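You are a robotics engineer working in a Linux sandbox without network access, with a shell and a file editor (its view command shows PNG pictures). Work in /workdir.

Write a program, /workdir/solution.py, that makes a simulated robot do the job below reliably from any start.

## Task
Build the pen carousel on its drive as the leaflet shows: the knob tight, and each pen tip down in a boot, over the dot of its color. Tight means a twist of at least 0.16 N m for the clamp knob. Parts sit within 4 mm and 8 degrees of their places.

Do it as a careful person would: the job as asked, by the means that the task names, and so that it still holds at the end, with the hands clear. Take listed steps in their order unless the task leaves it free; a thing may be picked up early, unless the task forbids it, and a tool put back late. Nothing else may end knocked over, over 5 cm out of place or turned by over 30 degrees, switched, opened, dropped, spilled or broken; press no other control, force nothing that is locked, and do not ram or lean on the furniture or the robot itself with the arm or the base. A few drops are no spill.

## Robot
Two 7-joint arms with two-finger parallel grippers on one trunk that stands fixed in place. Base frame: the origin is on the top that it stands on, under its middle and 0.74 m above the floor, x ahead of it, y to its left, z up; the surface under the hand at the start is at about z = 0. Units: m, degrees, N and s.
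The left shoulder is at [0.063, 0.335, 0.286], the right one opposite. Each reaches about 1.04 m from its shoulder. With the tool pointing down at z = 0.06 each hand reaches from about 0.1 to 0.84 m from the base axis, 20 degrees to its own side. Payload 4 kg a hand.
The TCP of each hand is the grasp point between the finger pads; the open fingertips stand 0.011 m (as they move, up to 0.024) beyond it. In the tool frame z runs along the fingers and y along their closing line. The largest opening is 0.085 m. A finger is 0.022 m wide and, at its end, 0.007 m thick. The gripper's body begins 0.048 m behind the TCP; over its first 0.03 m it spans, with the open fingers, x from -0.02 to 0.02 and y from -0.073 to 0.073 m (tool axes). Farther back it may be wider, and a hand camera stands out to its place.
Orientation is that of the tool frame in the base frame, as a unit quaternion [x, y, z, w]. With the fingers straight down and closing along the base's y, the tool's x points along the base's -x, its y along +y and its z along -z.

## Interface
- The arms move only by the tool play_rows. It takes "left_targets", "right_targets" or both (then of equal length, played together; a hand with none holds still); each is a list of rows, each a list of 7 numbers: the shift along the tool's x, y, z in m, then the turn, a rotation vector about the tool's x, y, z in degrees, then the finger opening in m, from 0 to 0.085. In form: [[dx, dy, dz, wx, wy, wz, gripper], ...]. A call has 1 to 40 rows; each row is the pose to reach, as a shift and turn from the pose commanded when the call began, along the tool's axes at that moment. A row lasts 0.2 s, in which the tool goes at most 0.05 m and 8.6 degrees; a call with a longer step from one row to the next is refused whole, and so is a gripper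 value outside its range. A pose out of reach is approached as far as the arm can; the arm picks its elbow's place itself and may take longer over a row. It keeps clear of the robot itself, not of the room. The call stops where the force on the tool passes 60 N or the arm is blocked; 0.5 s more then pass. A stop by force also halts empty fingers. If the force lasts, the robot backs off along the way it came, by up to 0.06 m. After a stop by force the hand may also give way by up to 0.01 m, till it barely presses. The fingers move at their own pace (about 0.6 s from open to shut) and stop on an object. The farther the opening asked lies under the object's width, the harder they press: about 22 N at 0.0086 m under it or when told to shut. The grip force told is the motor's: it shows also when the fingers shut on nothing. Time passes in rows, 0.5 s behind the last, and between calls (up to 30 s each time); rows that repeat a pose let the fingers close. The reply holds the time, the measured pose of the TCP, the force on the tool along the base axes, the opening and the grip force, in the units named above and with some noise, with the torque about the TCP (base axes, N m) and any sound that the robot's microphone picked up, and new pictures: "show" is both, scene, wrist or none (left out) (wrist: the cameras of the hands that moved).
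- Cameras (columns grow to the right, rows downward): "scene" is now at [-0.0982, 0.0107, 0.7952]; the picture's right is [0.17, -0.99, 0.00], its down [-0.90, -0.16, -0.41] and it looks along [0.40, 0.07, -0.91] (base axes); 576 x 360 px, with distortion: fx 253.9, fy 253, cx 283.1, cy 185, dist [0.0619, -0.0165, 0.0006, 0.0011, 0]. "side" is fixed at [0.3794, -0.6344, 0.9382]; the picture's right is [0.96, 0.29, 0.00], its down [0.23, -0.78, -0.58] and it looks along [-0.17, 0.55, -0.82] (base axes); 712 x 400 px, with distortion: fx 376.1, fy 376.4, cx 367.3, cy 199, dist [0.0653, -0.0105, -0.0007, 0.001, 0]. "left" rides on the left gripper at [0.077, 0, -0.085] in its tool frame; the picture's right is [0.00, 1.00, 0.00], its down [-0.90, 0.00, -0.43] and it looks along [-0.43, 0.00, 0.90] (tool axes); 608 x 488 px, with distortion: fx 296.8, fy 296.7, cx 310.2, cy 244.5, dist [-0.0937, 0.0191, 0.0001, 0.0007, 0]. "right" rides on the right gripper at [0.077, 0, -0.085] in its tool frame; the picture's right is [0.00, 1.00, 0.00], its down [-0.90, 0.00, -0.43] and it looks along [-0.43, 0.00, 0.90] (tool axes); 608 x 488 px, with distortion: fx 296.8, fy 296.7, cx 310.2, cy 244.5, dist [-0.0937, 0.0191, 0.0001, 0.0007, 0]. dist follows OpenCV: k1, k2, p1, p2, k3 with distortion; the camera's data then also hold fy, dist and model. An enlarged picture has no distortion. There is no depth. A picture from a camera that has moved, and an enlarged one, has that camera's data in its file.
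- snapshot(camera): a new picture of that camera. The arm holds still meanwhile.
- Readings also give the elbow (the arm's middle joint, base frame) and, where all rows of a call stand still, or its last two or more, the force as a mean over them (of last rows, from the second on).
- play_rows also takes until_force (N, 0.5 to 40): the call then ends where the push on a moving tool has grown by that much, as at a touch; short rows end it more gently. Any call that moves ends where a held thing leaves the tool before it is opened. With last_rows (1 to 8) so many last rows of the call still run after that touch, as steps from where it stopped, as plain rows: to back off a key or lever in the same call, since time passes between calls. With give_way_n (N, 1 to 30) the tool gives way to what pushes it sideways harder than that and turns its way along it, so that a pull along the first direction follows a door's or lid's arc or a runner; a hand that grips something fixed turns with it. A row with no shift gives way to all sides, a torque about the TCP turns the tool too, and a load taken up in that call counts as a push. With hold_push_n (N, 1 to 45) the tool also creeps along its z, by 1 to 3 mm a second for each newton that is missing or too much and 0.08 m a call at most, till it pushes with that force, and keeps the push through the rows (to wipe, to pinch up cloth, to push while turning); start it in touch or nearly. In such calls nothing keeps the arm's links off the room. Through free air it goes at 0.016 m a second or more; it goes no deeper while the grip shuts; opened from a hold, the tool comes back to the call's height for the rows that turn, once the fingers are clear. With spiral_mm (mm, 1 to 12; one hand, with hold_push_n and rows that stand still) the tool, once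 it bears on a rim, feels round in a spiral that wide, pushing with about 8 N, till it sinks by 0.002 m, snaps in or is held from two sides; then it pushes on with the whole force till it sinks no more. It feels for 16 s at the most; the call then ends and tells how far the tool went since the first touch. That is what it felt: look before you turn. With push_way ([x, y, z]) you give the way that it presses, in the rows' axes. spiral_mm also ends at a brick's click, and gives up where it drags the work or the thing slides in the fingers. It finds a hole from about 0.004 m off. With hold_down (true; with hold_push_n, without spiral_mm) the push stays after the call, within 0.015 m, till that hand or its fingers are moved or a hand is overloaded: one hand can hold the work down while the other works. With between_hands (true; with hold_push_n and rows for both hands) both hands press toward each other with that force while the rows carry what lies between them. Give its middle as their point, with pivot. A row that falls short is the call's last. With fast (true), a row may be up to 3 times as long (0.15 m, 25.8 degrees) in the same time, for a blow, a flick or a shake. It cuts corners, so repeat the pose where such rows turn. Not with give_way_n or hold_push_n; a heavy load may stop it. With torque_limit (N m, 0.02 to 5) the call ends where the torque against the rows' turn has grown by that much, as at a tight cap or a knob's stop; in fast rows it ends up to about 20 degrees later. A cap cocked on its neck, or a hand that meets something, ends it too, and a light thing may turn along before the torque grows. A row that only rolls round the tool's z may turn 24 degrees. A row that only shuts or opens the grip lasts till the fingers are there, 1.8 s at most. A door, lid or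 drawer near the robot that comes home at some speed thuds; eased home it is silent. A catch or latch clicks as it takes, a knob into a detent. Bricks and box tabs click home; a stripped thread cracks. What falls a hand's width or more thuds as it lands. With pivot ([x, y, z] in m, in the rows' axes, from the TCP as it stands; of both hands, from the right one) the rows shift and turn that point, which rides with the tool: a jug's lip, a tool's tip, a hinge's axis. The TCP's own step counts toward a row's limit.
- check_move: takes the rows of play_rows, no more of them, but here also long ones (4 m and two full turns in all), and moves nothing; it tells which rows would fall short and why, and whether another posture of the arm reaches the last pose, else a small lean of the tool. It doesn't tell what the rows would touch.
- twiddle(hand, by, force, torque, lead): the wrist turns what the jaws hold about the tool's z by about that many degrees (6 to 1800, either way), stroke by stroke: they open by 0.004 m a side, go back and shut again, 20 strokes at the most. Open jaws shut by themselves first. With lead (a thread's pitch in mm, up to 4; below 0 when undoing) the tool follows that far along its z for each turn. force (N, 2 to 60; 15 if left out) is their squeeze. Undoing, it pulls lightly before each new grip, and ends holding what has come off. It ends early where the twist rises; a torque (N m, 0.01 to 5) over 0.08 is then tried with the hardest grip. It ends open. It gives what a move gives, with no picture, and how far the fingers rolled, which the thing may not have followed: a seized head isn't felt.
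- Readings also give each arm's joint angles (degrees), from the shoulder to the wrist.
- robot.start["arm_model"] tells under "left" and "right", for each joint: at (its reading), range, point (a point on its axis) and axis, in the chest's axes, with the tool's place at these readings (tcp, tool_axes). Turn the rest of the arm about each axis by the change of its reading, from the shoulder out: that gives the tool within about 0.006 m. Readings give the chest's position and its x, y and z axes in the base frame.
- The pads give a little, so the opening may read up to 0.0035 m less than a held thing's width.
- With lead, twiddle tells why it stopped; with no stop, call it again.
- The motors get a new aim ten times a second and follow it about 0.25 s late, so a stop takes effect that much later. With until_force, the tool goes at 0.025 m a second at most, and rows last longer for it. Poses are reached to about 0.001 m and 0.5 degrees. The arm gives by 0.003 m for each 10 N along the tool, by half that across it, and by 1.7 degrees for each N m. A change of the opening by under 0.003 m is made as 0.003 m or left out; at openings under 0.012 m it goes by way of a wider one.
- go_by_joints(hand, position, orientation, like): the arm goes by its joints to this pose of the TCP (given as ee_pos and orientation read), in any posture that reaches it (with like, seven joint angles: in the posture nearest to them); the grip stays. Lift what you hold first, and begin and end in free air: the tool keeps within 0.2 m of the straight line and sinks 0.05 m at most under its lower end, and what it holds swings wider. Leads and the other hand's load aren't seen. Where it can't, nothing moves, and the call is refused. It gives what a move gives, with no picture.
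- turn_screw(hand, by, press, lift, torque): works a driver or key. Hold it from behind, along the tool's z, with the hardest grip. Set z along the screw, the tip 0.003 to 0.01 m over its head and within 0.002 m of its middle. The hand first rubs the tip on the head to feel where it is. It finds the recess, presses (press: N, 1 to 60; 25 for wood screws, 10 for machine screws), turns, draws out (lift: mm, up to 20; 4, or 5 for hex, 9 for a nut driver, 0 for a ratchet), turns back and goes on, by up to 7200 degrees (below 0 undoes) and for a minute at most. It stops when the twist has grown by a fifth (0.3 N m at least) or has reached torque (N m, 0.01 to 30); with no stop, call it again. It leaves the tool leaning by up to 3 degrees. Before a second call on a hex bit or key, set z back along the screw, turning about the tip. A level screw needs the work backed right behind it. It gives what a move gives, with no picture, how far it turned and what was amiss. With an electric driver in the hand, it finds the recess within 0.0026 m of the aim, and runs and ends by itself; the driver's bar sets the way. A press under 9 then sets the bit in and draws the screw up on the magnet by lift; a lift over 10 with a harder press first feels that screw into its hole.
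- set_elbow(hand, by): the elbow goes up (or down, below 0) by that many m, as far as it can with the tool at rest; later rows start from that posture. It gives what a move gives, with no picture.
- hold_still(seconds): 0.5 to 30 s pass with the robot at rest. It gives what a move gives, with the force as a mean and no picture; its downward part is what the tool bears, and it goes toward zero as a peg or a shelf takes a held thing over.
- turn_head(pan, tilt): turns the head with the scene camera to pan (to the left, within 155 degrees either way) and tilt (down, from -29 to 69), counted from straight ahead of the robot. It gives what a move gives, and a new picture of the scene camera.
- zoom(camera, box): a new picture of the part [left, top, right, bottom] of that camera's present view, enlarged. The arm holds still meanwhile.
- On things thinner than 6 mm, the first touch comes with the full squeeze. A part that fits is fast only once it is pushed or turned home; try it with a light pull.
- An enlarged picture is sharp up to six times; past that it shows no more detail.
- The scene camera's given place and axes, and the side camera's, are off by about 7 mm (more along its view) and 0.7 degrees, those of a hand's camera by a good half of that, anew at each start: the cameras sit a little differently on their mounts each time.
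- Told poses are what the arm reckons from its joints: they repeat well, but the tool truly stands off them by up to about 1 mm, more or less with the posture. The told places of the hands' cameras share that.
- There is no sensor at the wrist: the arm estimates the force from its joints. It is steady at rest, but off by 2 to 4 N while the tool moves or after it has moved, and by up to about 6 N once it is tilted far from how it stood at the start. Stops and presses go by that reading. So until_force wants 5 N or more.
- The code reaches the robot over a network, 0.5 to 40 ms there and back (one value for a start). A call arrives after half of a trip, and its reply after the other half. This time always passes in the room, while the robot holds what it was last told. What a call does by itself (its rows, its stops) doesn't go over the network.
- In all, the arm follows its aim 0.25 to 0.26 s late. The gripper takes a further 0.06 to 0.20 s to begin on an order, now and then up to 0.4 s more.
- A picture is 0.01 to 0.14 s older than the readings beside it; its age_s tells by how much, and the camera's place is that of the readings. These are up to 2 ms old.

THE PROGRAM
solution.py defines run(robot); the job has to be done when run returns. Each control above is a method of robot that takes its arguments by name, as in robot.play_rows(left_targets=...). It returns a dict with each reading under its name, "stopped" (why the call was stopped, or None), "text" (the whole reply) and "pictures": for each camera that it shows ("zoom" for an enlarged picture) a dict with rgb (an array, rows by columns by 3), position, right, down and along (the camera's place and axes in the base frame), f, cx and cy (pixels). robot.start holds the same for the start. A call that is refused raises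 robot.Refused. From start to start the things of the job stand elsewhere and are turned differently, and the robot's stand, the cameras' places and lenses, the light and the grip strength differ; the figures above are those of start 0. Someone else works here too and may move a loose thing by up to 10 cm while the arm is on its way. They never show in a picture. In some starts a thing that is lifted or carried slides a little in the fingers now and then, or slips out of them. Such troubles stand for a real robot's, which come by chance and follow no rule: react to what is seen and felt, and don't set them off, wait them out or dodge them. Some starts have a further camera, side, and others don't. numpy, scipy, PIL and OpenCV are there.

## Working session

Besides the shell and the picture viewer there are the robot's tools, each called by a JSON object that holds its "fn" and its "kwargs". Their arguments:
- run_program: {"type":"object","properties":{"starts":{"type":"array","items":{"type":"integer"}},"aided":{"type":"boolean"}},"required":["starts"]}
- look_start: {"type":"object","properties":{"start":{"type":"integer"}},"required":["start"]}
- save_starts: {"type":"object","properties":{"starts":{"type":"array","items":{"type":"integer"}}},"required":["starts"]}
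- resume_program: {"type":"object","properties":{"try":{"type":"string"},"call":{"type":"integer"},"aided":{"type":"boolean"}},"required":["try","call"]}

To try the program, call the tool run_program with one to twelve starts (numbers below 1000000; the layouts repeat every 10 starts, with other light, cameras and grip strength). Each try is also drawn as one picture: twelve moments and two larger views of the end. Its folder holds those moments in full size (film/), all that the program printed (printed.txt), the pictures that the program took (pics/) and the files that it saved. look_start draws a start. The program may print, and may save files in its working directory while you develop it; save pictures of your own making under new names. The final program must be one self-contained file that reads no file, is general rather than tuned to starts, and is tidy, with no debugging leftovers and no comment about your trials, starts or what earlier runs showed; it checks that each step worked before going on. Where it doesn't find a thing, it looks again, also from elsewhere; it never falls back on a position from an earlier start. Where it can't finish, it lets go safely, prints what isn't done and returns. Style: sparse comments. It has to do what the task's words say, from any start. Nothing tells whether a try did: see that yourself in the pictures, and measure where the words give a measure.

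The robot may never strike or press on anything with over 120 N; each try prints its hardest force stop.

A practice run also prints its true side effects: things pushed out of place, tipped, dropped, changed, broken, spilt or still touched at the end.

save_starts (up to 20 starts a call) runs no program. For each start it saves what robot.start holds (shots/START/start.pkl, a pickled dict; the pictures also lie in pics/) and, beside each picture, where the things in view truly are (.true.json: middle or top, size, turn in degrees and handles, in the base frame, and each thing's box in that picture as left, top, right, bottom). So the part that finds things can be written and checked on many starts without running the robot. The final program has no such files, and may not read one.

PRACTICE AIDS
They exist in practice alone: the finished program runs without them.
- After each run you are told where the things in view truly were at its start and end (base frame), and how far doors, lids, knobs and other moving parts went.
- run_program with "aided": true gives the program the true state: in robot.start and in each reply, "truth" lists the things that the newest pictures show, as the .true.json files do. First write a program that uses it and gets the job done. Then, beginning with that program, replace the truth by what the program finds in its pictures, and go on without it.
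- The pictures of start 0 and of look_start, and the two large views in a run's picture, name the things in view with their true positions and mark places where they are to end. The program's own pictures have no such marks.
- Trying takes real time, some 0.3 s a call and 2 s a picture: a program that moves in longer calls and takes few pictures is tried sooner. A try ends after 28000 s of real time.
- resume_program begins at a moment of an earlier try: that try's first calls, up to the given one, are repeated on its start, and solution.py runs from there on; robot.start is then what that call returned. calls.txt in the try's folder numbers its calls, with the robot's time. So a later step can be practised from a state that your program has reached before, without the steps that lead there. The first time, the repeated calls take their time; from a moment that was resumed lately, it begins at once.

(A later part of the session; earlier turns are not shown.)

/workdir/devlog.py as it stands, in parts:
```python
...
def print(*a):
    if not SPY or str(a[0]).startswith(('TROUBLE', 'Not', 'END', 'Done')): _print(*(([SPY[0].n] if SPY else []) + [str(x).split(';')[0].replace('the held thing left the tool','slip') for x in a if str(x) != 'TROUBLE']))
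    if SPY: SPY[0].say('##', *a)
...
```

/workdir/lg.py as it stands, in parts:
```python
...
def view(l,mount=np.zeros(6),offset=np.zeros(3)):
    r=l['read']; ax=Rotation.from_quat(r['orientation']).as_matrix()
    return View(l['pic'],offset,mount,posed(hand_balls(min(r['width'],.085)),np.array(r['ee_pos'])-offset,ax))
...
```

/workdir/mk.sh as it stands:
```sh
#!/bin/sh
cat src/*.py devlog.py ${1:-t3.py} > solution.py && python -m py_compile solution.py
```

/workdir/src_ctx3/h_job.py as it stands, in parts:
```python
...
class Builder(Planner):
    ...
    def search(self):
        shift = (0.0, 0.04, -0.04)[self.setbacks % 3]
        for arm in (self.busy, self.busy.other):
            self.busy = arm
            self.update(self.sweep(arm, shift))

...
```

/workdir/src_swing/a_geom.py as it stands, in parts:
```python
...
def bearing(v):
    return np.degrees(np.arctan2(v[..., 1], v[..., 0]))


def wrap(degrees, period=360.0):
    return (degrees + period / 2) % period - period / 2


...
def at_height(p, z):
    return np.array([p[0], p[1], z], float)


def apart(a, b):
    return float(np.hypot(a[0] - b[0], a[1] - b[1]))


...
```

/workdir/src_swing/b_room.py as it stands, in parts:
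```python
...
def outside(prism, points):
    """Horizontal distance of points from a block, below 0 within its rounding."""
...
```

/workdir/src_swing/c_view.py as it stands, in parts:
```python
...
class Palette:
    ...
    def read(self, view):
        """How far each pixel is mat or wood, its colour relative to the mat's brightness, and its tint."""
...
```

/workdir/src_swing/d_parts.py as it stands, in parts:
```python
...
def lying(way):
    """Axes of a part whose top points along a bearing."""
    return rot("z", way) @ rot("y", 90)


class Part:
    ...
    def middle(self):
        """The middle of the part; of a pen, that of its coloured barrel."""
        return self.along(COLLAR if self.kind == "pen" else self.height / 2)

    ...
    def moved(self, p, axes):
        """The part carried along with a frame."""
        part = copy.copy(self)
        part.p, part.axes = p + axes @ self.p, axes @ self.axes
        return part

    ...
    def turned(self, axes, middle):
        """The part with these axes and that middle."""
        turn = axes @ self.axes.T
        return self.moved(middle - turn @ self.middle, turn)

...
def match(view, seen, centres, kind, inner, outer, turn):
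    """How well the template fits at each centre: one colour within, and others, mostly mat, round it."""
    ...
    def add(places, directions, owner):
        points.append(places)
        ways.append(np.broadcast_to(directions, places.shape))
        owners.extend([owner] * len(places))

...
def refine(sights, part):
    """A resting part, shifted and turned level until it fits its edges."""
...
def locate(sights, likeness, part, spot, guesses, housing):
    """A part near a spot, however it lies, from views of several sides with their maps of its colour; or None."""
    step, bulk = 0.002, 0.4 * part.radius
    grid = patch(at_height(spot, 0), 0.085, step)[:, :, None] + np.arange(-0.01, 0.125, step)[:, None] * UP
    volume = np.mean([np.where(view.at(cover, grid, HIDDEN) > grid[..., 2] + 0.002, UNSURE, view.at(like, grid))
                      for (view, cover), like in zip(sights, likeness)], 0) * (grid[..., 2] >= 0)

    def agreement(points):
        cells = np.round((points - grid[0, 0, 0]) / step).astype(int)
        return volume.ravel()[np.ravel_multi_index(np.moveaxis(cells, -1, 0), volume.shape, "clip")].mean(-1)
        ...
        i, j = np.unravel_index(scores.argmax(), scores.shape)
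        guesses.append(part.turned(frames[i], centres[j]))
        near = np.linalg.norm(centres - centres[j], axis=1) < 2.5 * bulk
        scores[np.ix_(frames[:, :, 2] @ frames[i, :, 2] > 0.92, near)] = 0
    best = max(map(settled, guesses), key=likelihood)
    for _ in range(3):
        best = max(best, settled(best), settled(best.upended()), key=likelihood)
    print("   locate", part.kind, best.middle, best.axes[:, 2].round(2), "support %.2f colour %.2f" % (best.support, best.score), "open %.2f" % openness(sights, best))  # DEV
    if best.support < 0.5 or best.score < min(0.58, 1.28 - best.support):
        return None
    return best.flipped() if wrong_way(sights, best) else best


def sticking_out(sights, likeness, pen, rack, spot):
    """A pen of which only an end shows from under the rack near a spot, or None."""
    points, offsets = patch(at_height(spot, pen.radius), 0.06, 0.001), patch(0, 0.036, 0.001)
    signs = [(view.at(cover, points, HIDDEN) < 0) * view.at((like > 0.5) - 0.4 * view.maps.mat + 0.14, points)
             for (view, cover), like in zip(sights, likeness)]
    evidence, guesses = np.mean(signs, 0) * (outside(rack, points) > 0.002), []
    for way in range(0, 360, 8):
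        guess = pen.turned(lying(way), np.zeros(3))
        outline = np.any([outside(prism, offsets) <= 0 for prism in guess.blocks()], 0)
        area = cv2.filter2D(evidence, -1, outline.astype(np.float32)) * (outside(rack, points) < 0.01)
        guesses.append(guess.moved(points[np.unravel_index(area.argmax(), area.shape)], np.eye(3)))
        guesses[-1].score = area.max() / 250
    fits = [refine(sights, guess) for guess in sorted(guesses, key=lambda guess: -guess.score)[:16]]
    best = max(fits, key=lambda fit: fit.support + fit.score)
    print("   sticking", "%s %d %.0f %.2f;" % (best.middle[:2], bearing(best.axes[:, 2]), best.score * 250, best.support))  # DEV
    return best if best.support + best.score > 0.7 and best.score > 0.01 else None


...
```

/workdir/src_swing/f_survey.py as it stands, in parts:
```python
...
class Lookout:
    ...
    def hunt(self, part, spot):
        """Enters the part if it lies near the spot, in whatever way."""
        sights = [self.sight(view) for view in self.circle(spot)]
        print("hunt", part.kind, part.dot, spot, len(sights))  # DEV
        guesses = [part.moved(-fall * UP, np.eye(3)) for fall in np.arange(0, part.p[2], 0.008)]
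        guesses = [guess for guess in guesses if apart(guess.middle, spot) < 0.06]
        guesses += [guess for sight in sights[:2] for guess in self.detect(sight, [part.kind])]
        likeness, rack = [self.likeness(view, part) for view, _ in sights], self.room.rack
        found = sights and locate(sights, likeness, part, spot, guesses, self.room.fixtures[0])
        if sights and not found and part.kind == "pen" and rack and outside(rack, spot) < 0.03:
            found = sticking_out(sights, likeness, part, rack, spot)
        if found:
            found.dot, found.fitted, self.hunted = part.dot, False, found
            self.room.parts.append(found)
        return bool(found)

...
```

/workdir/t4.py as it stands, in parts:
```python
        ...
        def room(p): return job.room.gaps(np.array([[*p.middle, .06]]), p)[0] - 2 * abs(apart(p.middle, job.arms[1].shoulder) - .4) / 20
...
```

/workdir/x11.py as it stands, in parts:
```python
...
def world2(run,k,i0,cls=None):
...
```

View /workdir/v/a.png

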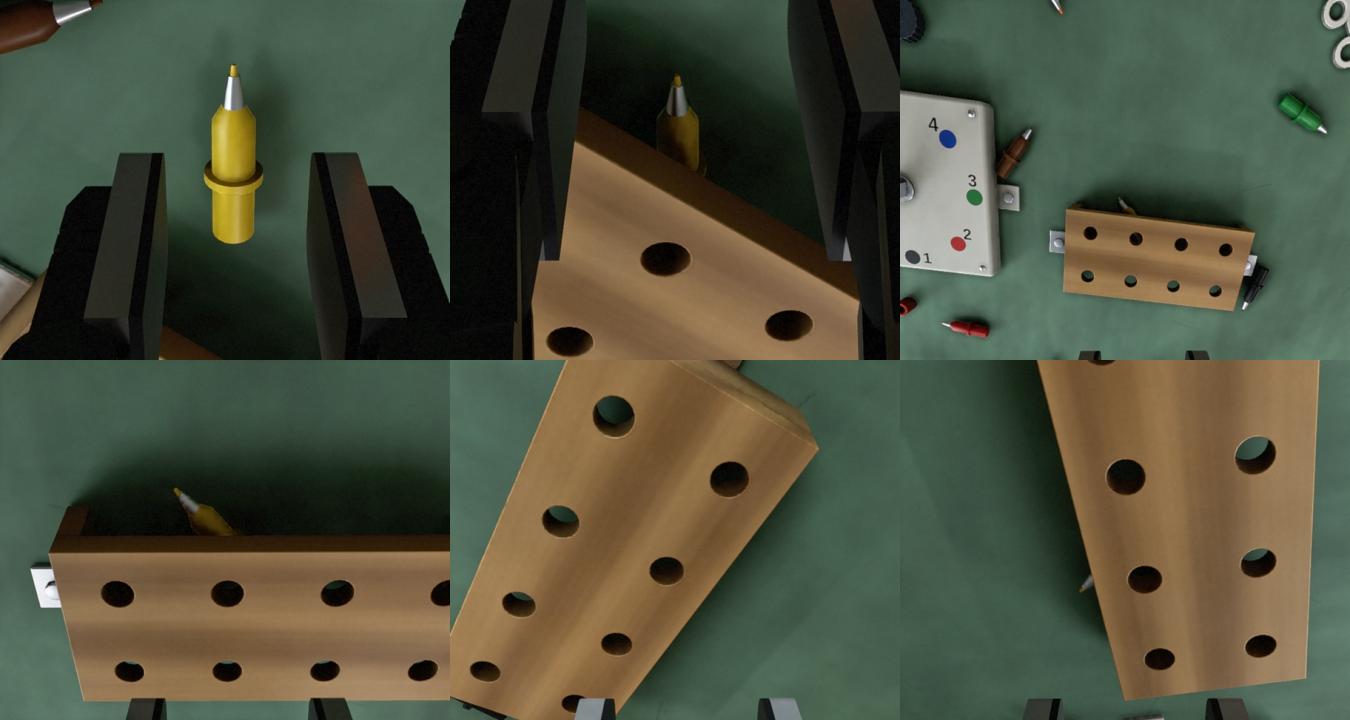

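```bash
cd /workdir && awk '/TRIAL 3 nib/{f=1} f&&/take pen 3/{g=1} g{print; n++} n>16{exit}' runs/046_start27/trace.txt | sed -e 's/  */ /g' | cut -c1-200; sed -n '/^def fit_edges/,/^def /p' src/c_view.py src/d_parts.py
```

```text
## take pen 3 right cost 0.1 [ 0.2873 -0.3251 0.0087] 0.012 0.024 -20
201 play r 422+2.2 [ 0.308 -0.3256 0.0639] q [ -1 32 -2 123 0 44 -2] F [-0.1, 0.8, -1.7] w 0.0239 0.0 (2, [-11.8, -0.2, 52.0, 24.0]) 
202 play r 425+2.1 [ 0.3087 -0.3255 0.0282] q [ -1 38 -1 124 0 38 -2] F [0.0, 1.1, 0.5] w 0.0239 0.1 (8, [12.0, 0.0, 32.9, 24.0]) {'until_force': 10} 
203 play r 426+1.1 [ 0.3087 -0.3255 0.0282] q [ -1 38 -1 124 0 38 -2] F [0.0, 1.1, 0.5] w 0.0115 23.2 (1, [0.0, 0.0, 0.0, 4.0]) 
204 play r 426+0.7 [ 0.314 -0.326 0.0307] q [ -1 38 -1 123 0 39 -2] F [0.0, 0.5, -0.7] w 0.0115 22.7 (1, [4.1, -0.2, -3.6, 4.0]) 
205 play r 428+1.6 [ 0.3142 -0.3259 0.099 ] q [ -1 28 -2 121 0 52 -2] F [0.5, 0.3, -0.8] w 0.0115 22.5 (5, [-23.3, 0.0, -63.9, 4.0]) 
## lay [ 0.33 -0.48 0.0089] cost 0.3
206 go_b r 430+2.1 [ 0.3389 -0.392 0.0987] q [-10 28 0 118 2 51 8] F [0.2, 1.3, -0.4] w 0.0031 0.2 stopped (right hand): the held thing left the tool; the commanded pose is now the measured one
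## trouble stopped (right hand): the held thing left the tool; the commanded pose is now the measured one
207 play r 431+0.9 [ 0.3389 -0.3906 0.0986] q [-10 28 0 118 2 51 8] F [0.5, 1.0, 0.1] w 0.0087 0.0 (1, [0.0, 0.0, 0.0, 9.1]) 
208 play r 432+1.3 [ 0.3391 -0.3898 0.1601] q [-10 21 0 114 2 62 8] F [0.9, 1.0, -0.7] w 0.0087 0.0 (4, [-17.7, -2.5, -58.6, 9.1]) 
209 go_b r 434+1.8 [ 0.3184 -0.3915 0.2799] q [-11 -4 2 116 0 68 0] F [1.0, 0.5, -0.6] w 0.0087 0.0 
210 zoom r [124, 0, 484, 290] # 51
211 go_b r 436+2.2 [ 0.4296 -0.4202 0.3392] q [-12 10 3 90 0 80 14] F [-0.2, 1.7, -0.3] w 0.0087 0.1 
212 zoom r [124, 0, 484, 290] # 52
213 go_b r 438+1.6 [ 0.2894 -0.42 0.3404] q [-20 -9 1 108 0 80 21] F [1.2, 1.4, 0.2] w 0.0087 0.0 
214 zoom r [124, 0, 484, 290] # 53
def fit_edges(sights, model, shifts, turns, pivot, reaches=(0.004, 0.002, 0.001, 0.0007)):
    """The shift and turn that lay a model's edges on those in the sights, and the share of them that agree.

    A sight is a view with its cover; model gives the edges for a view, shift and turn."""
    p, axes, support = np.zeros(3), np.eye(3), 0.0
    scales = [view.focal / view.depth(pivot) for view, _ in sights]
    pixel = 1 / np.mean(scales)
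    for reach in np.maximum(reaches, 3 * pixel):
        steps, centre = np.linspace(-reach, reach, 33), p + axes @ pivot
        slopes, strength = [], []
        for (view, cover), scale in zip(sights, scales):
            points, normals, profiles = edge_profiles(view, cover, *model(view, p, axes), steps * scale)
            if profiles is not None:
                motions = [np.broadcast_to(v, points.shape) for v in shifts]
                motions += [np.cross(w, points - centre) for w in turns]
                moves = view.pixel(points + 1e-4 * np.array(motions)) - view.pixel(points)
                slopes.append((moves * normals).sum(2).T / (1e-4 * scale))
                strength.append(profiles)
        if not slopes:
            return p, axes, 0.0
        slopes, strength = np.vstack(slopes), np.vstack(strength)
        peaks = (strength >= ndimage.maximum_filter1d(strength, 3, axis=1)) * strength ** 2 / (strength ** 2 + 16)
        peaks[:, [0, -1]] = 0
        x, stiff = np.zeros(slopes.shape[1]), np.diag([0.01] * len(shifts) + [2e-5] * len(turns))
        for width in reach * np.array([0.7, 0.5, 0.35, 0.25, 0.2, 0.2]):
            weights = peaks * np.exp(-0.5 * ((steps - (slopes @ x)[:, None]) / max(width, 0.8 * pixel)) ** 2)
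            weights /= weights.sum(1, keepdims=True) + 0.1
            x = np.linalg.solve(slopes.T * weights.sum(1) @ slopes + stiff, slopes.T @ weights @ steps)
        turn = Rotation.from_rotvec(x[len(shifts):] @ np.reshape(turns, (-1, 3))).as_matrix()
        p, axes = centre + x[:len(shifts)] @ np.array(shifts) + turn @ (p - centre), turn @ axes
        near = np.abs(steps - (slopes @ x)[:, None]) < max(0.0005, 1.1 * pixel)
        support = float((peaks * near).max(1).mean())
    return p, axes, support


def fit_part(sights, part, shifts, turns=(), **options):
```

```bash
cd /workdir && python3 - <<'E'
import glob,re
for f in sorted(glob.glob('runs/0[2-4]*/trace.txt')):
    L=open(f).read().split('\n')
    for i,l in enumerate(L):
        m=re.search(r'locate pen \[(.*?)\] \[(.*?)\] support (\S+) colour (\S+)',l)
        if m:
            p=list(map(float,m[1].split())); a=list(map(float,m[2].split())); s=float(m[3]); c=float(m[4])
            if (s<.5 or c<min(.58,1.28-s)) and p[2]<.013 and abs(a[2])<.2 and s>.7:
                t=[x for x in L[:i] if 'TRIAL' in x][-1:]
                print(f[5:-10],p,a,s,c,t, L[i+1][:60] if 'stick' in L[i+1] else '')
E
```

```text
033_start129 [0.3198, -0.2901, 0.0093] [0.88, 0.45, 0.15] 0.71 0.54 ['## TRIAL 7 cap 21 [ 0.319  -0.2903  0.0082] 26'] ##    sticking [ 0.32   -0.2896] 26 63 0.65; [ 0.32   -0.289
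033_start129 [0.3197, -0.2897, 0.0099] [0.9, 0.44, 0.03] 0.72 0.52 ['## TRIAL 7 cap 21 [ 0.319  -0.2903  0.0082] 26'] ##    sticking [ 0.3202 -0.2896] 26 68 0.70; [ 0.3202 -0.289
035_start121 [0.2683, -0.1815, 0.0088] [-0.82, -0.58, -0.02] 0.75 0.49 ['## TRIAL 5 nib 14 [ 0.2538 -0.1915  0.0082] -146'] ##    sticking [ 0.2707 -0.1795] -146 217 0.47;
035_start129 [0.3128, -0.3132, 0.0085] [0.96, 0.21, 0.18] 0.78 0.48 ['## TRIAL 0 cap 16 [ 0.3127 -0.3133  0.0082] 12'] ##    sticking [ 0.3171 -0.3136] 20 140 0.42;
042_start31 [0.225, -0.2962, 0.0067] [-0.11, -0.98, -0.17] 0.8 0.35 [] ##    sticking [ 0.2264 -0.3083] -88 7 0.69;
042_start35 [0.456, -0.1563, 0.0127] [-0.82, -0.56, 0.11] 0.82 0.28 [] 
044_start20 [0.3108, -0.2603, 0.0089] [-0.68, 0.73, 0.0] 0.76 0.42 ['## TRIAL 2 nib 14 [ 0.3104 -0.2602  0.0082] 133'] ##    sticking [ 0.311  -0.2605] 132 84 0.69;
044_start21 [0.1917, -0.1922, 0.0067] [0.64, -0.76, -0.04] 0.89 0.35 ['## TRIAL 1 nib 10 [ 0.1905 -0.1921  0.0082] -45'] ##    sticking [ 0.191  -0.1921] -50 18 0.91;
044_start21 [0.2878, -0.198, 0.0084] [-0.85, -0.52, -0.0] 0.75 0.15 ['## TRIAL 7 nib 11 [ 0.2538 -0.1991  0.0082] -137'] ##    sticking [ 0.2767 -0.2024] -160 26 0.38;
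044_start21 [0.288, -0.1986, 0.0089] [-0.86, -0.52, 0.01] 0.88 0.11 ['## TRIAL 7 nib 11 [ 0.2538 -0.1991  0.0082] -137'] ##    sticking [ 0.2728 -0.2048] -162 24 0.47;
044_start21 [0.2882, -0.1984, 0.0087] [-0.86, -0.51, -0.0] 0.81 0.11 ['## TRIAL 7 nib 11 [ 0.2538 -0.1991  0.0082] -137'] ##    sticking [ 0.2733 -0.2084] 35 29 0.43;
044_start23 [0.2507, -0.234, 0.0075] [0.87, -0.49, 0.03] 0.76 0.36 ['## TRIAL 1 nib 14 [ 0.2506 -0.2341  0.0082] -29'] ##    sticking [ 0.2494 -0.2306] -24 19 0.79;
044_start25 [0.2963, -0.2483, 0.0044] [-0.85, -0.51, -0.14] 0.77 0.33 ['## TRIAL 0 nib 9 [ 0.2971 -0.2472  0.0082] -149'] ##    sticking [ 0.3213 -0.3061] 89 22 0.25;
044_start25 [0.2956, -0.2467, 0.0037] [-0.87, -0.46, -0.19] 0.75 0.22 ['## TRIAL 0 nib 9 [ 0.2971 -0.2472  0.0082] -149'] ##    sticking [ 0.2978 -0.2462] -149 5 0.82;
044_start25 [0.3136, -0.3117, 0.008] [0.77, -0.61, 0.19] 0.86 0.42 ['## TRIAL 3 cap 11 [ 0.3139 -0.3115  0.0082] -40'] 
044_start25 [0.2511, -0.247, 0.0067] [0.86, -0.51, 0.06] 0.78 0.36 ['## TRIAL 5 nib 14 [ 0.2501 -0.2487  0.0082] -33'] ##    sticking [ 0.2497 -0.246 ] -29 21 0.83;
044_start27 [0.2637, -0.3576, 0.0086] [-0.78, 0.62, 0.12] 0.79 0.47 ['## TRIAL 3 nib 14 [ 0.2643 -0.358   0.0082] 141'] ##    sticking [ 0.2699 -0.3565] 130 176 0.35;
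044_start28 [0.3079, -0.355, 0.0077] [-0.69, 0.73, -0.01] 0.77 0.35 ['## TRIAL 5 nib 12 [ 0.3078 -0.3555  0.0082] 133'] ##    sticking [ 0.3261 -0.3715] -97 30 0.29;
044_start28 [0.308, -0.354, 0.0094] [-0.67, 0.74, 0.02] 0.84 0.37 ['## TRIAL 5 nib 12 [ 0.3078 -0.3555  0.0082] 133'] ##    sticking [ 0.3076 -0.3545] 133 19 0.82;
044_start29 [0.2442, -0.2385, 0.0073] [0.84, -0.54, 0.06] 0.76 0.5 ['## TRIAL 0 nib 14 [ 0.2406 -0.2369  0.0082] 153'] ##    sticking [ 0.2418 -0.237 ] -32 89 0.84;
044_start29 [0.2519, -0.3035, 0.0055] [0.88, 0.47, -0.06] 0.8 0.34 ['## TRIAL 5 nib 13 [ 0.2508 -0.3031  0.0082] 30'] ##    sticking [ 0.2492 -0.305 ] 28 20 0.88;
044_start29 [0.2504, -0.304, 0.0099] [0.87, 0.48, 0.09] 0.8 0.35 ['## TRIAL 5 nib 13 [ 0.2508 -0.3031  0.0082] 30'] ##    sticking [ 0.2505 -0.304 ] 28 19 0.81;
044_start29 [0.2506, -0.3038, 0.0035] [0.87, 0.5, -0.06] 0.82 0.32 ['## TRIAL 5 nib 13 [ 0.2508 -0.3031  0.0082] 30'] ##    sticking [ 0.2507 -0.304 ] 29 17 0.79;
044_start29 [0.2504, -0.3038, 0.0091] [0.87, 0.49, 0.1] 0.84 0.36 ['## TRIAL 5 nib 13 [ 0.2508 -0.3031  0.0082] 30'] ##    sticking [ 0.2505 -0.3039] 29 22 0.83;
044_start29 [0.3088, -0.2399, 0.009] [-0.74, -0.66, 0.13] 0.84 0.39 ['## TRIAL 1 nib 13 [ 0.3102 -0.2374  0.0082] -133'] ##    sticking [ 0.3086 -0.2397] -139 45 0.74;
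045_start20 [0.3141, -0.1784, 0.0087] [-0.6, -0.8, -0.0] 0.75 0.44 ['## TRIAL 7 nib 14 [ 0.3139 -0.1779  0.0082] -127'] ##    sticking [ 0.3139 -0.1783] -127 109 0.74;
045_start20 [0.2538, -0.2134, 0.0064] [0.98, -0.17, 0.13] 0.78 0.35 ['## TRIAL 5 nib 8 [ 0.2419 -0.1947  0.0082] -55'] ##    sticking [ 0.2507 -0.2119] -7 19 0.88;
045_start20 [0.2363, -0.2631, 0.0097] [-0.86, -0.5, -0.05] 0.81 0.46 ['## TRIAL 1 cap 16 [ 0.2287 -0.2799  0.0082] -121'] ##    sticking [ 0.237  -0.2636] -149 120 0.80;
045_start20 [0.313, -0.2571, 0.0093] [-0.61, 0.8, 0.01] 0.76 0.4 ['## TRIAL 2 nib 15 [ 0.3126 -0.2564  0.0082] 127'] ##    sticking [ 0.3138 -0.2582] 127 79 0.59;
045_start21 [0.191, -0.1955, 0.0069] [0.63, -0.76, 0.14] 0.9 0.37 ['## TRIAL 1 nib 10 [ 0.1891 -0.1945  0.0082] -47'] ##    sticking [ 0.1902 -0.1952] -50 21 0.91;
045_start21 [0.248, -0.1937, 0.0028] [-0.85, -0.53, -0.07] 0.82 0.23 ['## TRIAL 3 nib 9 [ 0.2497 -0.1932  0.0082] -147'] ##    sticking [ 0.2788 -0.2547] -95 33 0.33;
045_start24 [0.3078, -0.348, 0.0083] [-0.77, 0.62, 0.14] 0.8 0.39 ['## TRIAL 1 nib 12 [ 0.3059 -0.3466  0.0082] 145'] ##    sticking [ 0.3136 -0.3451] 129 55 0.37;
045_start24 [0.3074, -0.3466, 0.0084] [-0.78, 0.61, 0.11] 0.84 0.43 ['## TRIAL 1 nib 12 [ 0.3059 -0.3466  0.0082] 145'] ##    sticking [ 0.3073 -0.3466] 142 70 0.84;
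045_start24 [0.2987, -0.2878, 0.0041] [-0.85, -0.53, -0.07] 0.72 0.34 ['## TRIAL 0 nib 8 [ 0.2963 -0.2901  0.0082] -148'] ##    sticking [ 0.2985 -0.2875] -148 10 0.76;
045_start24 [0.2336, -0.3579, 0.0086] [0.83, 0.52, 0.18] 0.81 0.44 ['## TRIAL 7 nib 13 [ 0.2491 -0.3361  0.0082] 39'] ##    sticking [ 0.2336 -0.3577] 32 122 0.81;
045_start25 [0.3006, -0.296, 0.008] [-0.97, 0.21, 0.12] 0.79 0.37 ['## TRIAL 0 nib 11 [ 0.3048 -0.3021  0.0082] 135'] ##    sticking [ 0.323  -0.3176] 89 26 0.33;
045_start25 [0.3105, -0.3073, 0.0088] [-0.99, -0.01, 0.14] 0.8 0.46 ['## TRIAL 7 nib 10 [ 0.3216 -0.2837  0.0082] -107'] ##    sticking [ 0.3103 -0.3073] -179 95 0.78;
045_start25 [0.3556, -0.2451, 0.0107] [0.44, 0.89, -0.11] 0.8 0.34 ['## TRIAL 2 nib 10 [ 0.2368 -0.23    0.0082] -62'] ##    sticking [ 0.2446 -0.242 ] -20 49 0.84;
045_start25 [0.3568, -0.2455, 0.0088] [0.38, 0.93, -0.03] 0.85 0.34 ['## TRIAL 2 nib 10 [ 0.2368 -0.23    0.0082] -62'] ##    sticking [ 0.2511 -0.2458] 0 23 0.84;
045_start27 [0.1495, -0.3499, 0.0089] [-0.88, 0.47, -0.04] 0.76 0.36 ['## TRIAL 5 cap 12 [ 0.2605 -0.28    0.0082] 36'] ##    sticking [ 0.235  -0.2299] 85 7 0.43;
045_start27 [0.2646, -0.3545, 0.0084] [-0.77, 0.63, 0.13] 0.79 0.47 ['## TRIAL 3 nib 12 [ 0.2497 -0.3502  0.0082] 148'] ##    sticking [ 0.2752 -0.3545] -67 186 0.36;
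045_start28 [0.3041, -0.2979, 0.007] [-0.77, -0.64, -0.02] 0.88 0.36 ['## TRIAL 3 nib 11 [ 0.3039 -0.2979  0.0082] -140'] ##    sticking [ 0.3263 -0.2949] 95 85 0.28;
045_start28 [0.3029, -0.2981, 0.0041] [-0.77, -0.63, -0.08] 0.84 0.32 ['## TRIAL 3 nib 11 [ 0.3039 -0.2979  0.0082] -140'] ##    sticking [ 0.3108 -0.2679] -41 18 0.59;
045_start28 [0.3214, -0.3703, 0.0078] [0.51, -0.86, 0.03] 0.72 0.55 ['## TRIAL 7 cap 12 [ 0.321  -0.3699  0.0082] -60'] ##    sticking [ 0.3216 -0.3701] -59 220 0.69;
045_start29 [0.254, -0.3026, 0.0054] [0.85, 0.51, 0.17] 0.84 0.33 ['## TRIAL 1 nib 11 [ 0.2529 -0.3046  0.0082] 28'] ##    sticking [ 0.2536 -0.3029] 30 3 0.83;
045_start29 [0.3146, -0.3015, 0.0057] [0.69, -0.72, 0.03] 0.71 0.41 ['## TRIAL 5 cap 15 [ 0.3235 -0.3226  0.0082] -64'] ##    sticking [ 0.3198 -0.305 ] -37 126 0.42;
046_start20 [0.32, -0.2652, 0.009] [-0.42, 0.91, 0.01] 0.76 0.51 ['## TRIAL 2 nib 15 [ 0.3196 -0.2651  0.0082] 115'] ##    sticking [ 0.3199 -0.2651] 114 187 0.76;
046_start20 [0.2368, -0.2566, 0.0099] [-0.49, -0.87, -0.1] 0.76 0.41 ['## TRIAL 1 cap 9 [ 0.2394 -0.2512  0.0082] -118'] ##    sticking [ 0.2362 -0.257 ] -117 70 0.91;
046_start23 [0.3089, -0.2379, 0.0076] [-0.73, -0.68, 0.1] 0.82 0.37 ['## TRIAL 5 nib 16 [ 0.309  -0.238   0.0082] -137'] ##    sticking [ 0.309  -0.2379] -136 35 0.82;
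046_start24 [0.3027, -0.3441, 0.0076] [-0.77, 0.64, -0.03] 0.8 0.35 ['## TRIAL 1 nib 12 [ 0.3026 -0.3438  0.0082] 140'] ##    sticking [ 0.3029 -0.3439] 139 16 0.78;
046_start24 [0.2936, -0.2882, 0.0067] [-0.87, -0.48, -0.09] 0.78 0.36 ['## TRIAL 0 nib 8 [ 0.2963 -0.2879  0.0082] -149'] ##    sticking [ 0.2935 -0.2882] -151 3 0.79;
046_start24 [0.2562, -0.2925, 0.0114] [0.9, -0.42, 0.06] 0.89 0.37 ['## TRIAL 7 nib 10 [ 0.2549 -0.2946  0.0082] -32'] ##    sticking [ 0.2567 -0.2918] -24 3 0.89;
046_start24 [0.2345, -0.3667, 0.0085] [-0.28, -0.96, -0.1] 0.81 0.46 ['## TRIAL 3 cap 8 [ 0.2349 -0.366   0.0082] -113'] ##    sticking [ 0.2343 -0.3675] -109 127 0.78;
046_start25 [0.3032, -0.3004, 0.0058] [-0.75, 0.67, 0.02] 0.74 0.37 ['## TRIAL 0 nib 11 [ 0.3047 -0.3002  0.0082] 136'] ##    sticking [ 0.3072 -0.3088] -19 10 0.38;
046_start25 [0.3048, -0.2999, 0.0079] [-0.72, 0.69, 0.1] 0.71 0.39 ['## TRIAL 0 nib 11 [ 0.3047 -0.3002  0.0082] 136'] ##    sticking [ 0.303  -0.2982] 136 16 0.71;
046_start25 [0.2605, -0.2343, 0.0054] [0.95, -0.31, -0.06] 0.78 0.34 ['## TRIAL 5 nib 10 [ 0.2578 -0.2339  0.0082] -19'] ##    sticking [ 0.2577 -0.2335] -17 4 0.91;
046_start28 [0.3058, -0.3003, 0.0119] [-0.74, -0.66, 0.11] 0.87 0.35 ['## TRIAL 3 nib 11 [ 0.305  -0.2989  0.0082] -140'] ##    sticking [ 0.3273 -0.2945] 96 72 0.31;
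046_start28 [0.3045, -0.2989, 0.0086] [-0.77, -0.63, 0.01] 0.9 0.36 ['## TRIAL 3 nib 11 [ 0.305  -0.2989  0.0082] -140'] ##    sticking [ 0.3121 -0.3065] -120 36 0.43;
046_start29 [0.2428, -0.2348, 0.0038] [0.85, -0.52, 0.05] 0.8 0.44 ['## TRIAL 7 nib 14 [ 0.2436 -0.2364  0.0082] -28'] ##    sticking [ 0.2403 -0.2338] -31 86 0.85;
```

```bash
cd /workdir && sed -n '/^def fit_part/,/^def wrong_way/p' src/d_parts.py | head -120; sed -n '/^class Part/,/^class /p' src/b_room.py src/d_parts.py | head -90; cat q36.py | head -40
```

```text
def fit_part(sights, part, shifts, turns=(), **options):
    p, axes, support = fit_edges(sights, lambda view, *pose: edges(view, part.moved(*pose)), shifts, turns,
                                 part.middle, **options)
    part = part.moved(p, axes)
    part.support = support
    return part


def turned_to_fit(view, cover, part):
    """A wheel or guide turned so that its sockets and its square hole lie on those in the picture."""
    def strength(angle):
        points, ways = edges(view, Part(part.kind, part.p, part.axes @ rot("z", angle)))
        off_axis = np.abs(np.linalg.norm(np.cross(points - part.p, part.axes[:, 2]), axis=1) - 0.042) < 0.0112
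        profiles = edge_profiles(view, cover, points[off_axis], ways[off_axis], np.linspace(-1.5, 1.5, 7))[2]
        return 0 if profiles is None else np.minimum(profiles.max(1), 6).mean()

    angle = max(np.arange(0, 45, 1.5), key=strength)
    round_hole = [part.place(part.height * UP + 0.0072 * heading(angle + a + np.arange(0, 360, 90))) for a in (0, 45)]
    flats, corners = [view.at(view.rgb, points[None]).mean() for points in round_hole]
    return part.turned(part.axes @ rot("z", angle + 45 * (flats < corners)), part.middle)


def refine(sights, part):
    """A resting part, shifted and turned level until it fits its edges."""
    level = np.eye(3)[:2]
    if abs(part.axes[2, 2]) < 0.9:
        return fit_part(sights, part, level, [UP, unit(np.cross(UP, part.axes[:, 2]))] if part.kind == "pen" else [UP])
    if not part.large:
        return fit_part(sights, part, level)
    part = turned_to_fit(*sights[0], fit_part(sights, part, level, reaches=(0.004, 0.002)))
    return fit_part(sights, part, level, [UP], reaches=(0.002, 0.001, 0.0007))


def openness(sights, boot):
    """Above 0 where the boot's top shows a hole or its bottom shows none, below 0 for the reverse."""
    votes = 0.0
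    for view, _ in sights:
        facing = unit(view.place - boot.middle) @ boot.axes[:, 2]
        end = boot.height * (facing > 0) * UP
        hole, wall = [np.median(view.at(view.rgb, boot.place(end + r * ROUND)[None])[..., 0]) + 3
                      for r in (0.0025, 0.0062)]
        votes += facing ** 3 * np.clip(4 * (0.75 - hole / wall), -1, 1)
    return votes


def pointedness(sights, pen):
    """Above 0 where the pen's nib shows at its own end or none at the other, below 0 for the reverse."""
    votes = 0.0
    for sight, (sign, guess) in itertools.product(sights, ((1, pen), (-1, pen.flipped()))):
        points, ways = edges(sight[0], guess)
        nib = (points - guess.p) @ guess.axes[:, 2] < 0.0135
        support = fit_edges([sight], lambda _, p, axes: (points[nib] + p, ways[nib]), sight[0].across(guess.p), [],
                            guess.p, (0.002, 0.001))[2]
        votes += sign * (support - 0.7) * (support > 0)
    return votes


def wrong_way(sights, part):
class Part:
    def __init__(self, kind, p, axes, dot=None):
        self.kind, self.p, self.axes, self.dot = kind, np.array(p, float), axes, dot
        self.shape = SHAPES[kind]
        self.height, self.radius = self.shape[:, 4].max(), self.shape[:, 3].max()
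        self.large = kind in ("wheel", "guide")
        self.score, self.support, self.fitted, self.unlike = 1.0, 0.0, False, np.zeros(8)

    def along(self, distance):
        return self.p + distance * self.axes[:, 2]

    @property
    def middle(self):
        """The middle of the part; of a pen, that of its coloured barrel."""
        return self.along(COLLAR if self.kind == "pen" else self.height / 2)

    def place(self, points):
        return self.p + points @ self.axes.T

    def solids(self):
        """The two rims of each thin slice."""
        slices = []
        for x, y, low, r, high, s in self.shape:
            rims = np.linspace([x, y, low] + r * ROUND, [x, y, high] + s * ROUND, math.ceil((high - low) / 0.006) + 1)
            slices += [self.place(np.vstack(pair)) for pair in zip(rims, rims[1:])]
        return slices

    def blocks(self):
        flat = math.hypot(*self.axes[:2, 2])
        prisms = []
        for x, y, low, r, high, s in self.shape:
            a, b = self.place(np.array([[x, y, low], [x, y, high]]))
            radius = max(r, s) if flat < 0.7 else (r + s) / 2
            top = max(a[2], b[2]) + radius * flat
            half, rounding = (apart(a, b) / 2, radius * (flat > 0.7)), radius * (flat <= 0.7)
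            prisms.append(block((a + b) / 2, top, rounding, half, bearing(b - a)))
        return prisms

    def balls(self):
        balls = [(x, y, z, max(r, s)) for x, y, low, r, high, s in self.shape if r < 0.03
                 for z in np.linspace(low, high, 5)[1::2]]
        return np.column_stack([self.place(np.array(balls)[:, :3]), np.array(balls)[:, 3]])

    def core(self, share=0.6):
        """Points within the part's coloured body, at that share of its radius."""
        return self.place(np.array([[x, y, z] + share * min(r, s) * way
                                    for x, y, low, r, high, s in self.shape if r > 0.001
                                    for z in np.linspace(low + 0.001, high - 0.001, int((high - low) / 0.006) + 1)
                                    for way in ROUND[::8]]))

    def overlaps(self, other):
        return apart(self.middle, other.middle) < 0.11 and any(
            (outside(prism, b.core()) <= 0).any() for a, b in ((self, other), (other, self)) for prism in a.blocks())

    def moved(self, p, axes):
        """The part carried along with a frame."""
        part = copy.copy(self)
        part.p, part.axes = p + axes @ self.p, axes @ self.axes
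        return part

    def within(self, p, axes):
        """The part as seen from a frame."""
        return self.moved(-axes.T @ p, axes.T)

    def turned(self, axes, middle):
        """The part with these axes and that middle."""
        turn = axes @ self.axes.T
        return self.moved(middle - turn @ self.middle, turn)

    def flipped(self):
        return self.turned(self.axes @ rot("x", 180), self.middle)

    def upended(self):
        """The part with its ends exchanged and its widest piece left in place."""
        widest = self.shape[self.shape[:, 3].argmax()]
        return self.turned(self.axes @ rot("x", 180), 2 * self.along((widest[2] + widest[4]) / 2) - self.middle)


def ring(radius, near, far, count=16, centre=(0, 0)):
    """Template points (x, y, height on the near side, height on the far side) in mm."""
    return [(centre[0] + x, centre[1] + y, near, far) for x, y, _ in radius * heading(np.arange(count) * 360 / count)]


def strip(xs, ys, z):
    return [(x, y, z, z) for x in xs for y in ys]


# Kind, its points of one colour, those round them, and turns to try.
TEMPLATES = [
    ("wheel", ring(50, 2, 4) + ring(28, 4, 4, 8), ring(61, 0, 4, 24), [0]),
from q35 import *
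import q35
def finder(sights,pen,rack,spot,like):
    points, offsets = patch(at_height(spot, pen.radius), 0.06, 0.001), patch(0, 0.036, 0.001)
    dark=[rim(block(rack,0,0,(rack[3],rack[4]-DEEP),rack[2]),z) for z in np.arange(0.002,RACK_TOP,0.004)]
    solid = np.mean([(view.at(cover, points, HIDDEN) < 0) * (0.35 - view.at(view.maps.mat, points)+LIKE*(view.at(l,points)>.5))
                     for (view, cover),l in zip(sights,like)], 0) * (outside(rack, points) > 0.002)
    sights=[(v,np.maximum(c,v.cover(dark))) for v,c in sights]
    guesses = []
    for way in range(0, 360, 8):
        guess = pen.turned(lying(way), np.zeros(3))
        outline = np.any([outside(prism, offsets) <= 0 for prism in guess.blocks()], 0)
        area = cv2.filter2D(solid, -1, outline.astype(np.float32)) * (outside(rack, points) < 0.01)
        guesses.append(guess.moved(points[np.unravel_index(area.argmax(), area.shape)], np.eye(3)))
        guesses[-1].score = area.max()
    fits = [fit_part(sights, guess,np.eye(3)[:2],[UP],reaches=REACH) for guess in sorted(guesses, key=lambda g: -g.score)[:16] if guess.score > 2]
    return max(fits, key=lambda fit: fit.support,default=None)
DEEP,LIKE=float(sys.argv[1]),float(sys.argv[2]); REACH=eval(sys.argv[3])
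def one(k):
    job,out=cases(k); ims=[]; q35.RACK=rack=job.room.rack; base=list(job.room.parts)
    for spot,views,pen,others in out:
        job.room.parts=base+others
        if not views: continue
        S=[job.sight(v) for v in views]; part=Part('pen',spot,np.eye(3),pen.dot if pen else others[0].dot)
        f=finder(S,part,rack,spot,[job.likeness(v,part) for v in views])
        ims.append(tile(views,spot,[f] if f else [],'%d %s %s'%(k%100,pen.dot if pen else '-','%.0f %.2f'%(f.score,f.support) if f else '')))
    return ims
if __name__=='__main__':
    with mp.Pool(2) as p: ims=sum(p.map(one,[129,121,124,123,126,122]),[])
    ims+=[ims[0]*0]*(-len(ims)%6); cv2.imwrite('v/a.png',np.vstack([np.hstack(ims[i:i+6]) for i in range(0,len(ims),6)]))
```

```bash
cd /workdir && python3 - <<'E'
import re
p='src/d_parts.py'; s=open(p).read()
s=s.replace('''    """A part near a spot, however it lies, from views of several sides with their maps of its colour; or None."""''',
'''    """The likeliest pose of a part near a spot, from views of several sides with their maps of its colour."""''')
s=s.replace('''    if best.support < 0.5 or best.score < min(0.58, 1.28 - best.support):
        return None
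''','')
s=s.replace('''    """A pen of which only an end shows from under the rack near a spot, or None."""''',
'''    """A better guess at a pen of which only an end shows from under the rack near a spot, or None."""''')
s=s.replace('''    fits = [refine(sights, guess) for guess in sorted(guesses, key=lambda guess: -guess.score)[:16]]
    best = max(fits, key=lambda fit: fit.support + fit.score)
''','''    guesses = sorted(guesses, key=lambda guess: -guess.score)[:16]
    if pen.score > 0.3 and pen.middle[2] < 0.013 and abs(pen.axes[2, 2]) < 0.2 and outside(rack, pen.middle) < 0.01:
        guesses.append(pen.turned(lying(bearing(pen.axes[:, 2])), at_height(pen.middle, pen.radius)))
        guesses[-1].score = 0.02
    best = max((refine(sights, guess) for guess in guesses), key=lambda fit: fit.support + 0.4 * fit.score)
''')
open(p,'w').write(s)
p='src/f_survey.py'; s=open(p).read()
s=s.replace('''        if sights and not found and part.kind == "pen" and rack and outside(rack, spot) < 0.03:
            found = sticking_out(sights, likeness, part, rack, spot)
''','''        if found and (found.support < 0.5 or found.score < min(0.58, 1.28 - found.support)):
            by_the_rack = part.kind == "pen" and rack and outside(rack, spot) < 0.03
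            found = by_the_rack and sticking_out(sights, likeness, found, rack, spot)
''')
open(p,'w').write(s)
E
grep -n "def lying" -A4 src/*.py; grep -n "locate(" src/*.py; cat q35.py; cat devlog.py
```

```text
src/d_parts.py:22:def lying(way):
src/d_parts.py-23-    """Axes of a part whose top points along a bearing."""
src/d_parts.py-24-    return rot("z", way) @ rot("y", 90)
src/d_parts.py-25-
src/d_parts.py-26-
--
src/g_plan.py:38:def lying_holds(part):
src/g_plan.py-39-    fit, way = FITS[part.kind], bearing(part.axes[:, 2])
src/g_plan.py-40-    lowest = max(np.vstack(part.solids())[:, 2].min(), 0)
src/g_plan.py-41-    toppled = [(lean, 0.62 * part.height, 16 * (lean == 0), drawback) for lean, drawback in TOPPLED_HOLDS]
src/g_plan.py-42-    for lean, distance, most_roll, drawback in PEN_HOLDS if part.kind == "pen" else toppled:
src/d_parts.py:369:def locate(sights, likeness, part, spot, guesses, housing):
src/f_survey.py:279:        found = sights and locate(sights, likeness, part, spot, guesses, self.room.fixtures[0])
from x11 import *
import io,contextlib,multiprocessing as mp
def cases(k):
    run=f'034_start{k}'
    with contextlib.redirect_stdout(io.StringIO()): L,V,job=world2(run,k,0)
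    D,done,rest,truth=pickle.load(open(f'runs/{run}/rack.pkl','rb'))
    job.room.parts=[Part(kind,p,a,d) for kind,d,p,a in rest]; out=[]
    def vw(i):
        arm=job.arms[L[i]['hand']=='right']; v=view(L[i],arm.mount,arm.offset); v.palette=arm.palette; return v
    pens=[Part('pen',p,a,d) for d,p,a in done]
    for spot,idx in D:
        near=[p for p in pens if apart(p.along(.0275),spot)<.04]; near=min(near,key=lambda p:apart(p.along(.0275),spot)) if near else None
        out.append((spot,[vw(i) for i in idx],near,[p for p in pens if p is not near]))
    return job,out
def tile(views,spot,fits,txt):
    P=patch(spot,.05,.0005)[::-1,::-1]; v=max(views,key=lambda v:apart(v.place,spot)*0+outside(RACK,v.place)); im=np.ascontiguousarray(v.at(bgr(v,.6),P))
    for f in fits:
        for s in f.solids(): cv2.polylines(im,[cv2.convexHull((100-(s[:,[1,0]]-spot[[1,0]])/.0005).astype(np.int32))],True,(0,255,255))
    cv2.putText(im,txt,(2,12),0,.42,(255,255,255)); return im
def one(k):
    global RACK
    job,out=cases(k); ims=[]; RACK=job.room.rack; base=list(job.room.parts)
    for spot,views,pen,others in out:
        job.room.parts=base+others; job.circle=lambda s:views; n=len(job.room.parts); buf=io.StringIO()
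        if not views: continue
        with contextlib.redirect_stdout(buf): ok=job.hunt(Part('pen',spot,np.eye(3),pen.dot if pen else others[0].dot),spot)
        f=job.room.parts[n:]; t=' '.join(re.findall(r'support ([\d.]+)',buf.getvalue())+re.findall(r'colour ([\d.]+)',buf.getvalue())+['|']+re.findall(r'(\d+ [\d.]+);',buf.getvalue())[:1]).replace('0.','.')
        ims.append(tile(views,spot,f,'%d %s %s'%(k%100,pen.dot if pen else '-',t)))
    return ims
if __name__=='__main__':
    with mp.Pool(2) as p: ims=sum(p.map(one,[129,121,124,123,126,122]),[])
    ims+=[ims[0]*0]*(-len(ims)%6); cv2.imwrite('v/a.png',np.vstack([np.hstack(ims[i:i+6]) for i in range(0,len(ims),6)]))


# ---- development only
import pickle, time as _time
np.set_printoptions(precision=4, suppress=True, linewidth=200)
LOG = []
class Spy:
    def __init__(s, robot):
        s.r = robot; s.Refused = robot.Refused; s.start = dict(robot.start); s.n = 0; s.t = s.start.get('clock', 0); s.last = s.start
        if 'arm_model' not in s.start or 'left' not in s.start.get('pictures', {}) or 'right' not in s.start.get('pictures', {}):
            z = pickle.load(open('/workdir/shots/0/start.pkl', 'rb'))
            s.start['arm_model'] = z['arm_model']; s.start['pictures'] = z['pictures']
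        SPY.append(s); s.f = open('trace.txt', 'w'); s.truth = s.start.get('truth')
    def say(s, *a):
        _print(*a, file=s.f); s.f.flush()
    def __getattr__(s, name):
        def call(**kw):
            try: o = getattr(s.r, name)(**kw)
            except s.Refused as e:
                s.say('   REFUSED', name, {k: np.round(v, 3) for k, v in kw.items() if k in ('position', 'like')}, e); raise
            s.n += 1
            h = kw.get('hand') or kw.get('camera') or ('left' if 'left_targets' in kw else 'right')
            if o.get('truth'): s.truth = o['truth']
            if name in ('zoom', 'snapshot'):
                pic = dict(o['pictures'].get('zoom') or o['pictures'][h])
                pic['rgb'] = cv2.imencode('.png', pic['rgb'])[1]
                LOG.append(dict(n=s.n, hand=h, pic=pic, truth=o.get('truth'), read={k[len(h) + 1:]: v for k, v in s.last.items() if k.startswith(h)}))
                s.say(s.n, name, h[0], kw.get('box'), '#', len(LOG) - 1)
            else:
                s.last = o; dt = o['clock'] - s.t; s.t = o['clock']
                opt = {k: v for k, v in kw.items() if k not in ('hand', 'left_targets', 'right_targets', 'position', 'orientation', 'like')}
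                rows = kw.get(h + '_targets')
                s.say(s.n, name[:4], h[0], '%.0f+%.1f' % (s.t, dt), np.array(o[h + '_ee_pos']), 'q', np.round(o[h + '_joint angles']).astype(int), 'F', o[h + '_ft_force'], 'w', o[h + '_width'], o[h + '_finger_force'],
                      (len(rows), np.round(np.array(rows[-1])[[0, 1, 2, 6]] * 1000, 1).tolist()) if rows else '', opt or '', o['stopped'] or '',
                      *[l for l in o['text'].split('\n') if l and not l.startswith(('clock', 'left_', 'right_', 'chest', 'head', 'stopped')) and 'joints allow' not in l])
            return o
        return call
_print = print
def print(*a):
    if not SPY or str(a[0]).startswith(('TROUBLE', 'Not', 'END', 'Done')): _print(*(([SPY[0].n] if SPY else []) + [str(x).split(';')[0].replace('the held thing left the tool','slip') for x in a if str(x) != 'TROUBLE']))
    if SPY: SPY[0].say('##', *a)
SPY = []
def dump(): pickle.dump(LOG, open('log.pkl', 'wb'))
```

```bash
cd /workdir && cat > q37.py <<'E'
from x11 import *
import io,contextlib,multiprocessing as mp
def one(a):
    r,k=a; run=f'{r}_start{k}'; out=[]
    with contextlib.redirect_stdout(io.StringIO()): L,V,job=world2(run,k,0)
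    def vw(i):
        arm=job.arms[L[i]['hand']=='right']; v=view(L[i],arm.mount,arm.offset); v.palette=arm.palette; return v
    base=list(job.room.parts); z=[]; trial=None; moved=set()
    for l in open(f'runs/{run}/trace.txt'):
        m=re.match(r'\d+ zoom .* # (\d+)',l)
        if m: z.append(int(m[1]))
        m=re.match(r'## TRIAL (\d) (\w+) (\d+) \[(.*)\] (\S+)',l)
        if m: trial=(int(m[1]),m[2],m[3],np.array(m[4].split(),float),float(m[5])); moved.add(int(m[1]))
        m=re.match(r'## hunt pen (\d) \[(.*)\] (\d)',l)
        if m and trial and int(m[3]):
            spot=np.array(m[2].split(),float); views=[vw(i) for i in z[-int(m[3]):]]
            job.room.parts=[p for p in base if not (p.kind=='pen' and p.dot in moved) and (p.kind=='pen' or outside(job.room.rack,p.middle)>.1 or p.kind=='boot')]; n=len(job.room.parts); job.circle=lambda s:views; buf=io.StringIO()
            with contextlib.redirect_stdout(buf): job.hunt(Part('pen',spot,np.eye(3),trial[0]),spot)
            f=job.room.parts[n:]; t=' '.join(re.findall(r'support ([\d.]+)',buf.getvalue())+re.findall(r'colour ([\d.]+)',buf.getvalue())+['|']+re.findall(r'(\d+ [\d.]+);',buf.getvalue())[:1])
            out.append('%s %s %s %s %s -> %s'%(run,*trial[:3],t,'%.0f mm %.0f deg'%(apart(f[0].middle,trial[3])*1000,wrap(bearing(f[0].axes[:,2])-trial[4],360)) if f else 'none')); trial=None
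    return out
if __name__=='__main__':
    with mp.Pool(2) as p:
        for o in p.map(one,[('046',k) for k in (20,21,23,24,25,27,28,29)]): print('\n'.join(o))
E
head -12 x11.py; cat base.py | head -12; ./mk.sh; time python3 q37.py
```

```text
from x7 import *
def world2(run,k,i0,cls=None):
    L=load(run); job=(cls or Builder)(Fake(k%10)); V=[]
    for arm in job.arms: job.park(arm)
    for arm in job.arms[::-1]:
        W=[view(l) for l in L[i0:i0+18] if l['hand']==arm.name]
        rough=job.drive if job.drive is not None else max(map(spot_drive,W[:6]),key=lambda t:t[0])[1]
        assert job.adjust(arm,W[:6],W[6:],rough); V+=W[:6]
    job.map_room(V)
    return L,V,job
if __name__=='__main__':
    L,V,job=world2(sys.argv[1],int(sys.argv[1].split('start')[1]),int(sys.argv[2]))
import numpy as np, cv2, math, pickle
from scipy.spatial.transform import Rotation as Rot
np.set_printoptions(precision=4,suppress=True,linewidth=200)
def Rz(a): return Rot.from_euler('z',a,degrees=True).as_matrix()
def Ry(a): return Rot.from_euler('y',a,degrees=True).as_matrix()
def Rx(a): return Rot.from_euler('x',a,degrees=True).as_matrix()
def ori(az,tilt=0,roll=0): return Rz(az)@Ry(tilt)@Rx(roll)@np.diag([1.,-1,-1])
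CAM=np.array([0.077,0,-0.085]); ALONG=np.array([-0.43,0,0.9028])
LOG=[]
class Hand:
    def __init__(s,robot,name):
        s.r=robot; s.n=name; s.read(robot.start); s.g=min(0.085,robot.start[name+'_width'])
046_start20 2 nib 15 0.76 0.51 | 187 0.76 -> 0 mm -0 deg
046_start20 5 nib 8 0.86 0.94 | -> 66 mm -4 deg
046_start20 1 cap 9 0.45 0.43 | 70 0.91 -> 7 mm 0 deg
046_start20 0 cap 10 0.93 0.60 | -> 1 mm 2 deg
046_start21 5 nib 10 0.83 0.88 | -> 21 mm -32 deg
046_start21 7 nib 11 0.73 0.62 | -> 41 mm -9 deg
046_start21 1 cap 13 0.91 0.47 | -> 1 mm 1 deg
046_start23 0 nib 15 0.90 0.44 | -> 1 mm 1 deg
046_start23 1 nib 9 0.86 0.39 | 5 0.85 -> 10 mm -7 deg
046_start23 5 nib 16 0.88 0.29 | 156 0.52 -> 64 mm 139 deg
046_start23 7 cap 8 0.85 0.51 | -> 0 mm -1 deg
046_start24 1 nib 12 0.37 0.36 | 16 0.78 -> 0 mm -0 deg
046_start24 0 nib 8 0.88 0.12 | 3 0.36 -> none
046_start24 7 nib 10 0.91 0.37 | -> 20 mm -104 deg
046_start24 3 cap 8 0.80 0.47 | 127 0.79 -> 2 mm 3 deg
046_start25 0 nib 11 0.71 0.28 | 10 0.38 -> none
046_start25 5 nib 10 0.50 0.35 | -> none
046_start25 3 cap 13 0.84 0.73 | -> 11 mm 26 deg
046_start27 5 cap 12 0.49 0.35 | 75 0.48 -> 4 mm -5 deg
046_start27 3 nib 12 0.34 0.53 | 151 0.38 -> 27 mm 160 deg
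046_start27 4 cap 12 0.55 0.32 | -> none
046_start28 3 nib 11 0.43 0.35 | 72 0.31 -> none
046_start28 7 nib 14 0.68 0.42 | 67 0.70 -> 1 mm -1 deg
046_start28 0 nib 12 0.85 0.77 | -> 32 mm 11 deg
046_start28 5 nib 15 0.86 0.41 | 50 0.63 -> 28 mm -89 deg
046_start29 7 nib 14 0.76 0.49 | 86 0.86 -> 4 mm -4 deg
046_start29 0 cap 14 0.65 0.47 | 158 0.58 -> 1 mm 4 deg
046_start29 1 cap 10 0.73 0.36 | 3 0.99 -> 3 mm -6 deg
046_start29 5 nib 16 0.74 0.26 | 218 0.43 -> 52 mm 170 deg
real	1m30.737s
user	2m53.528s
sys	0m2.143s
```

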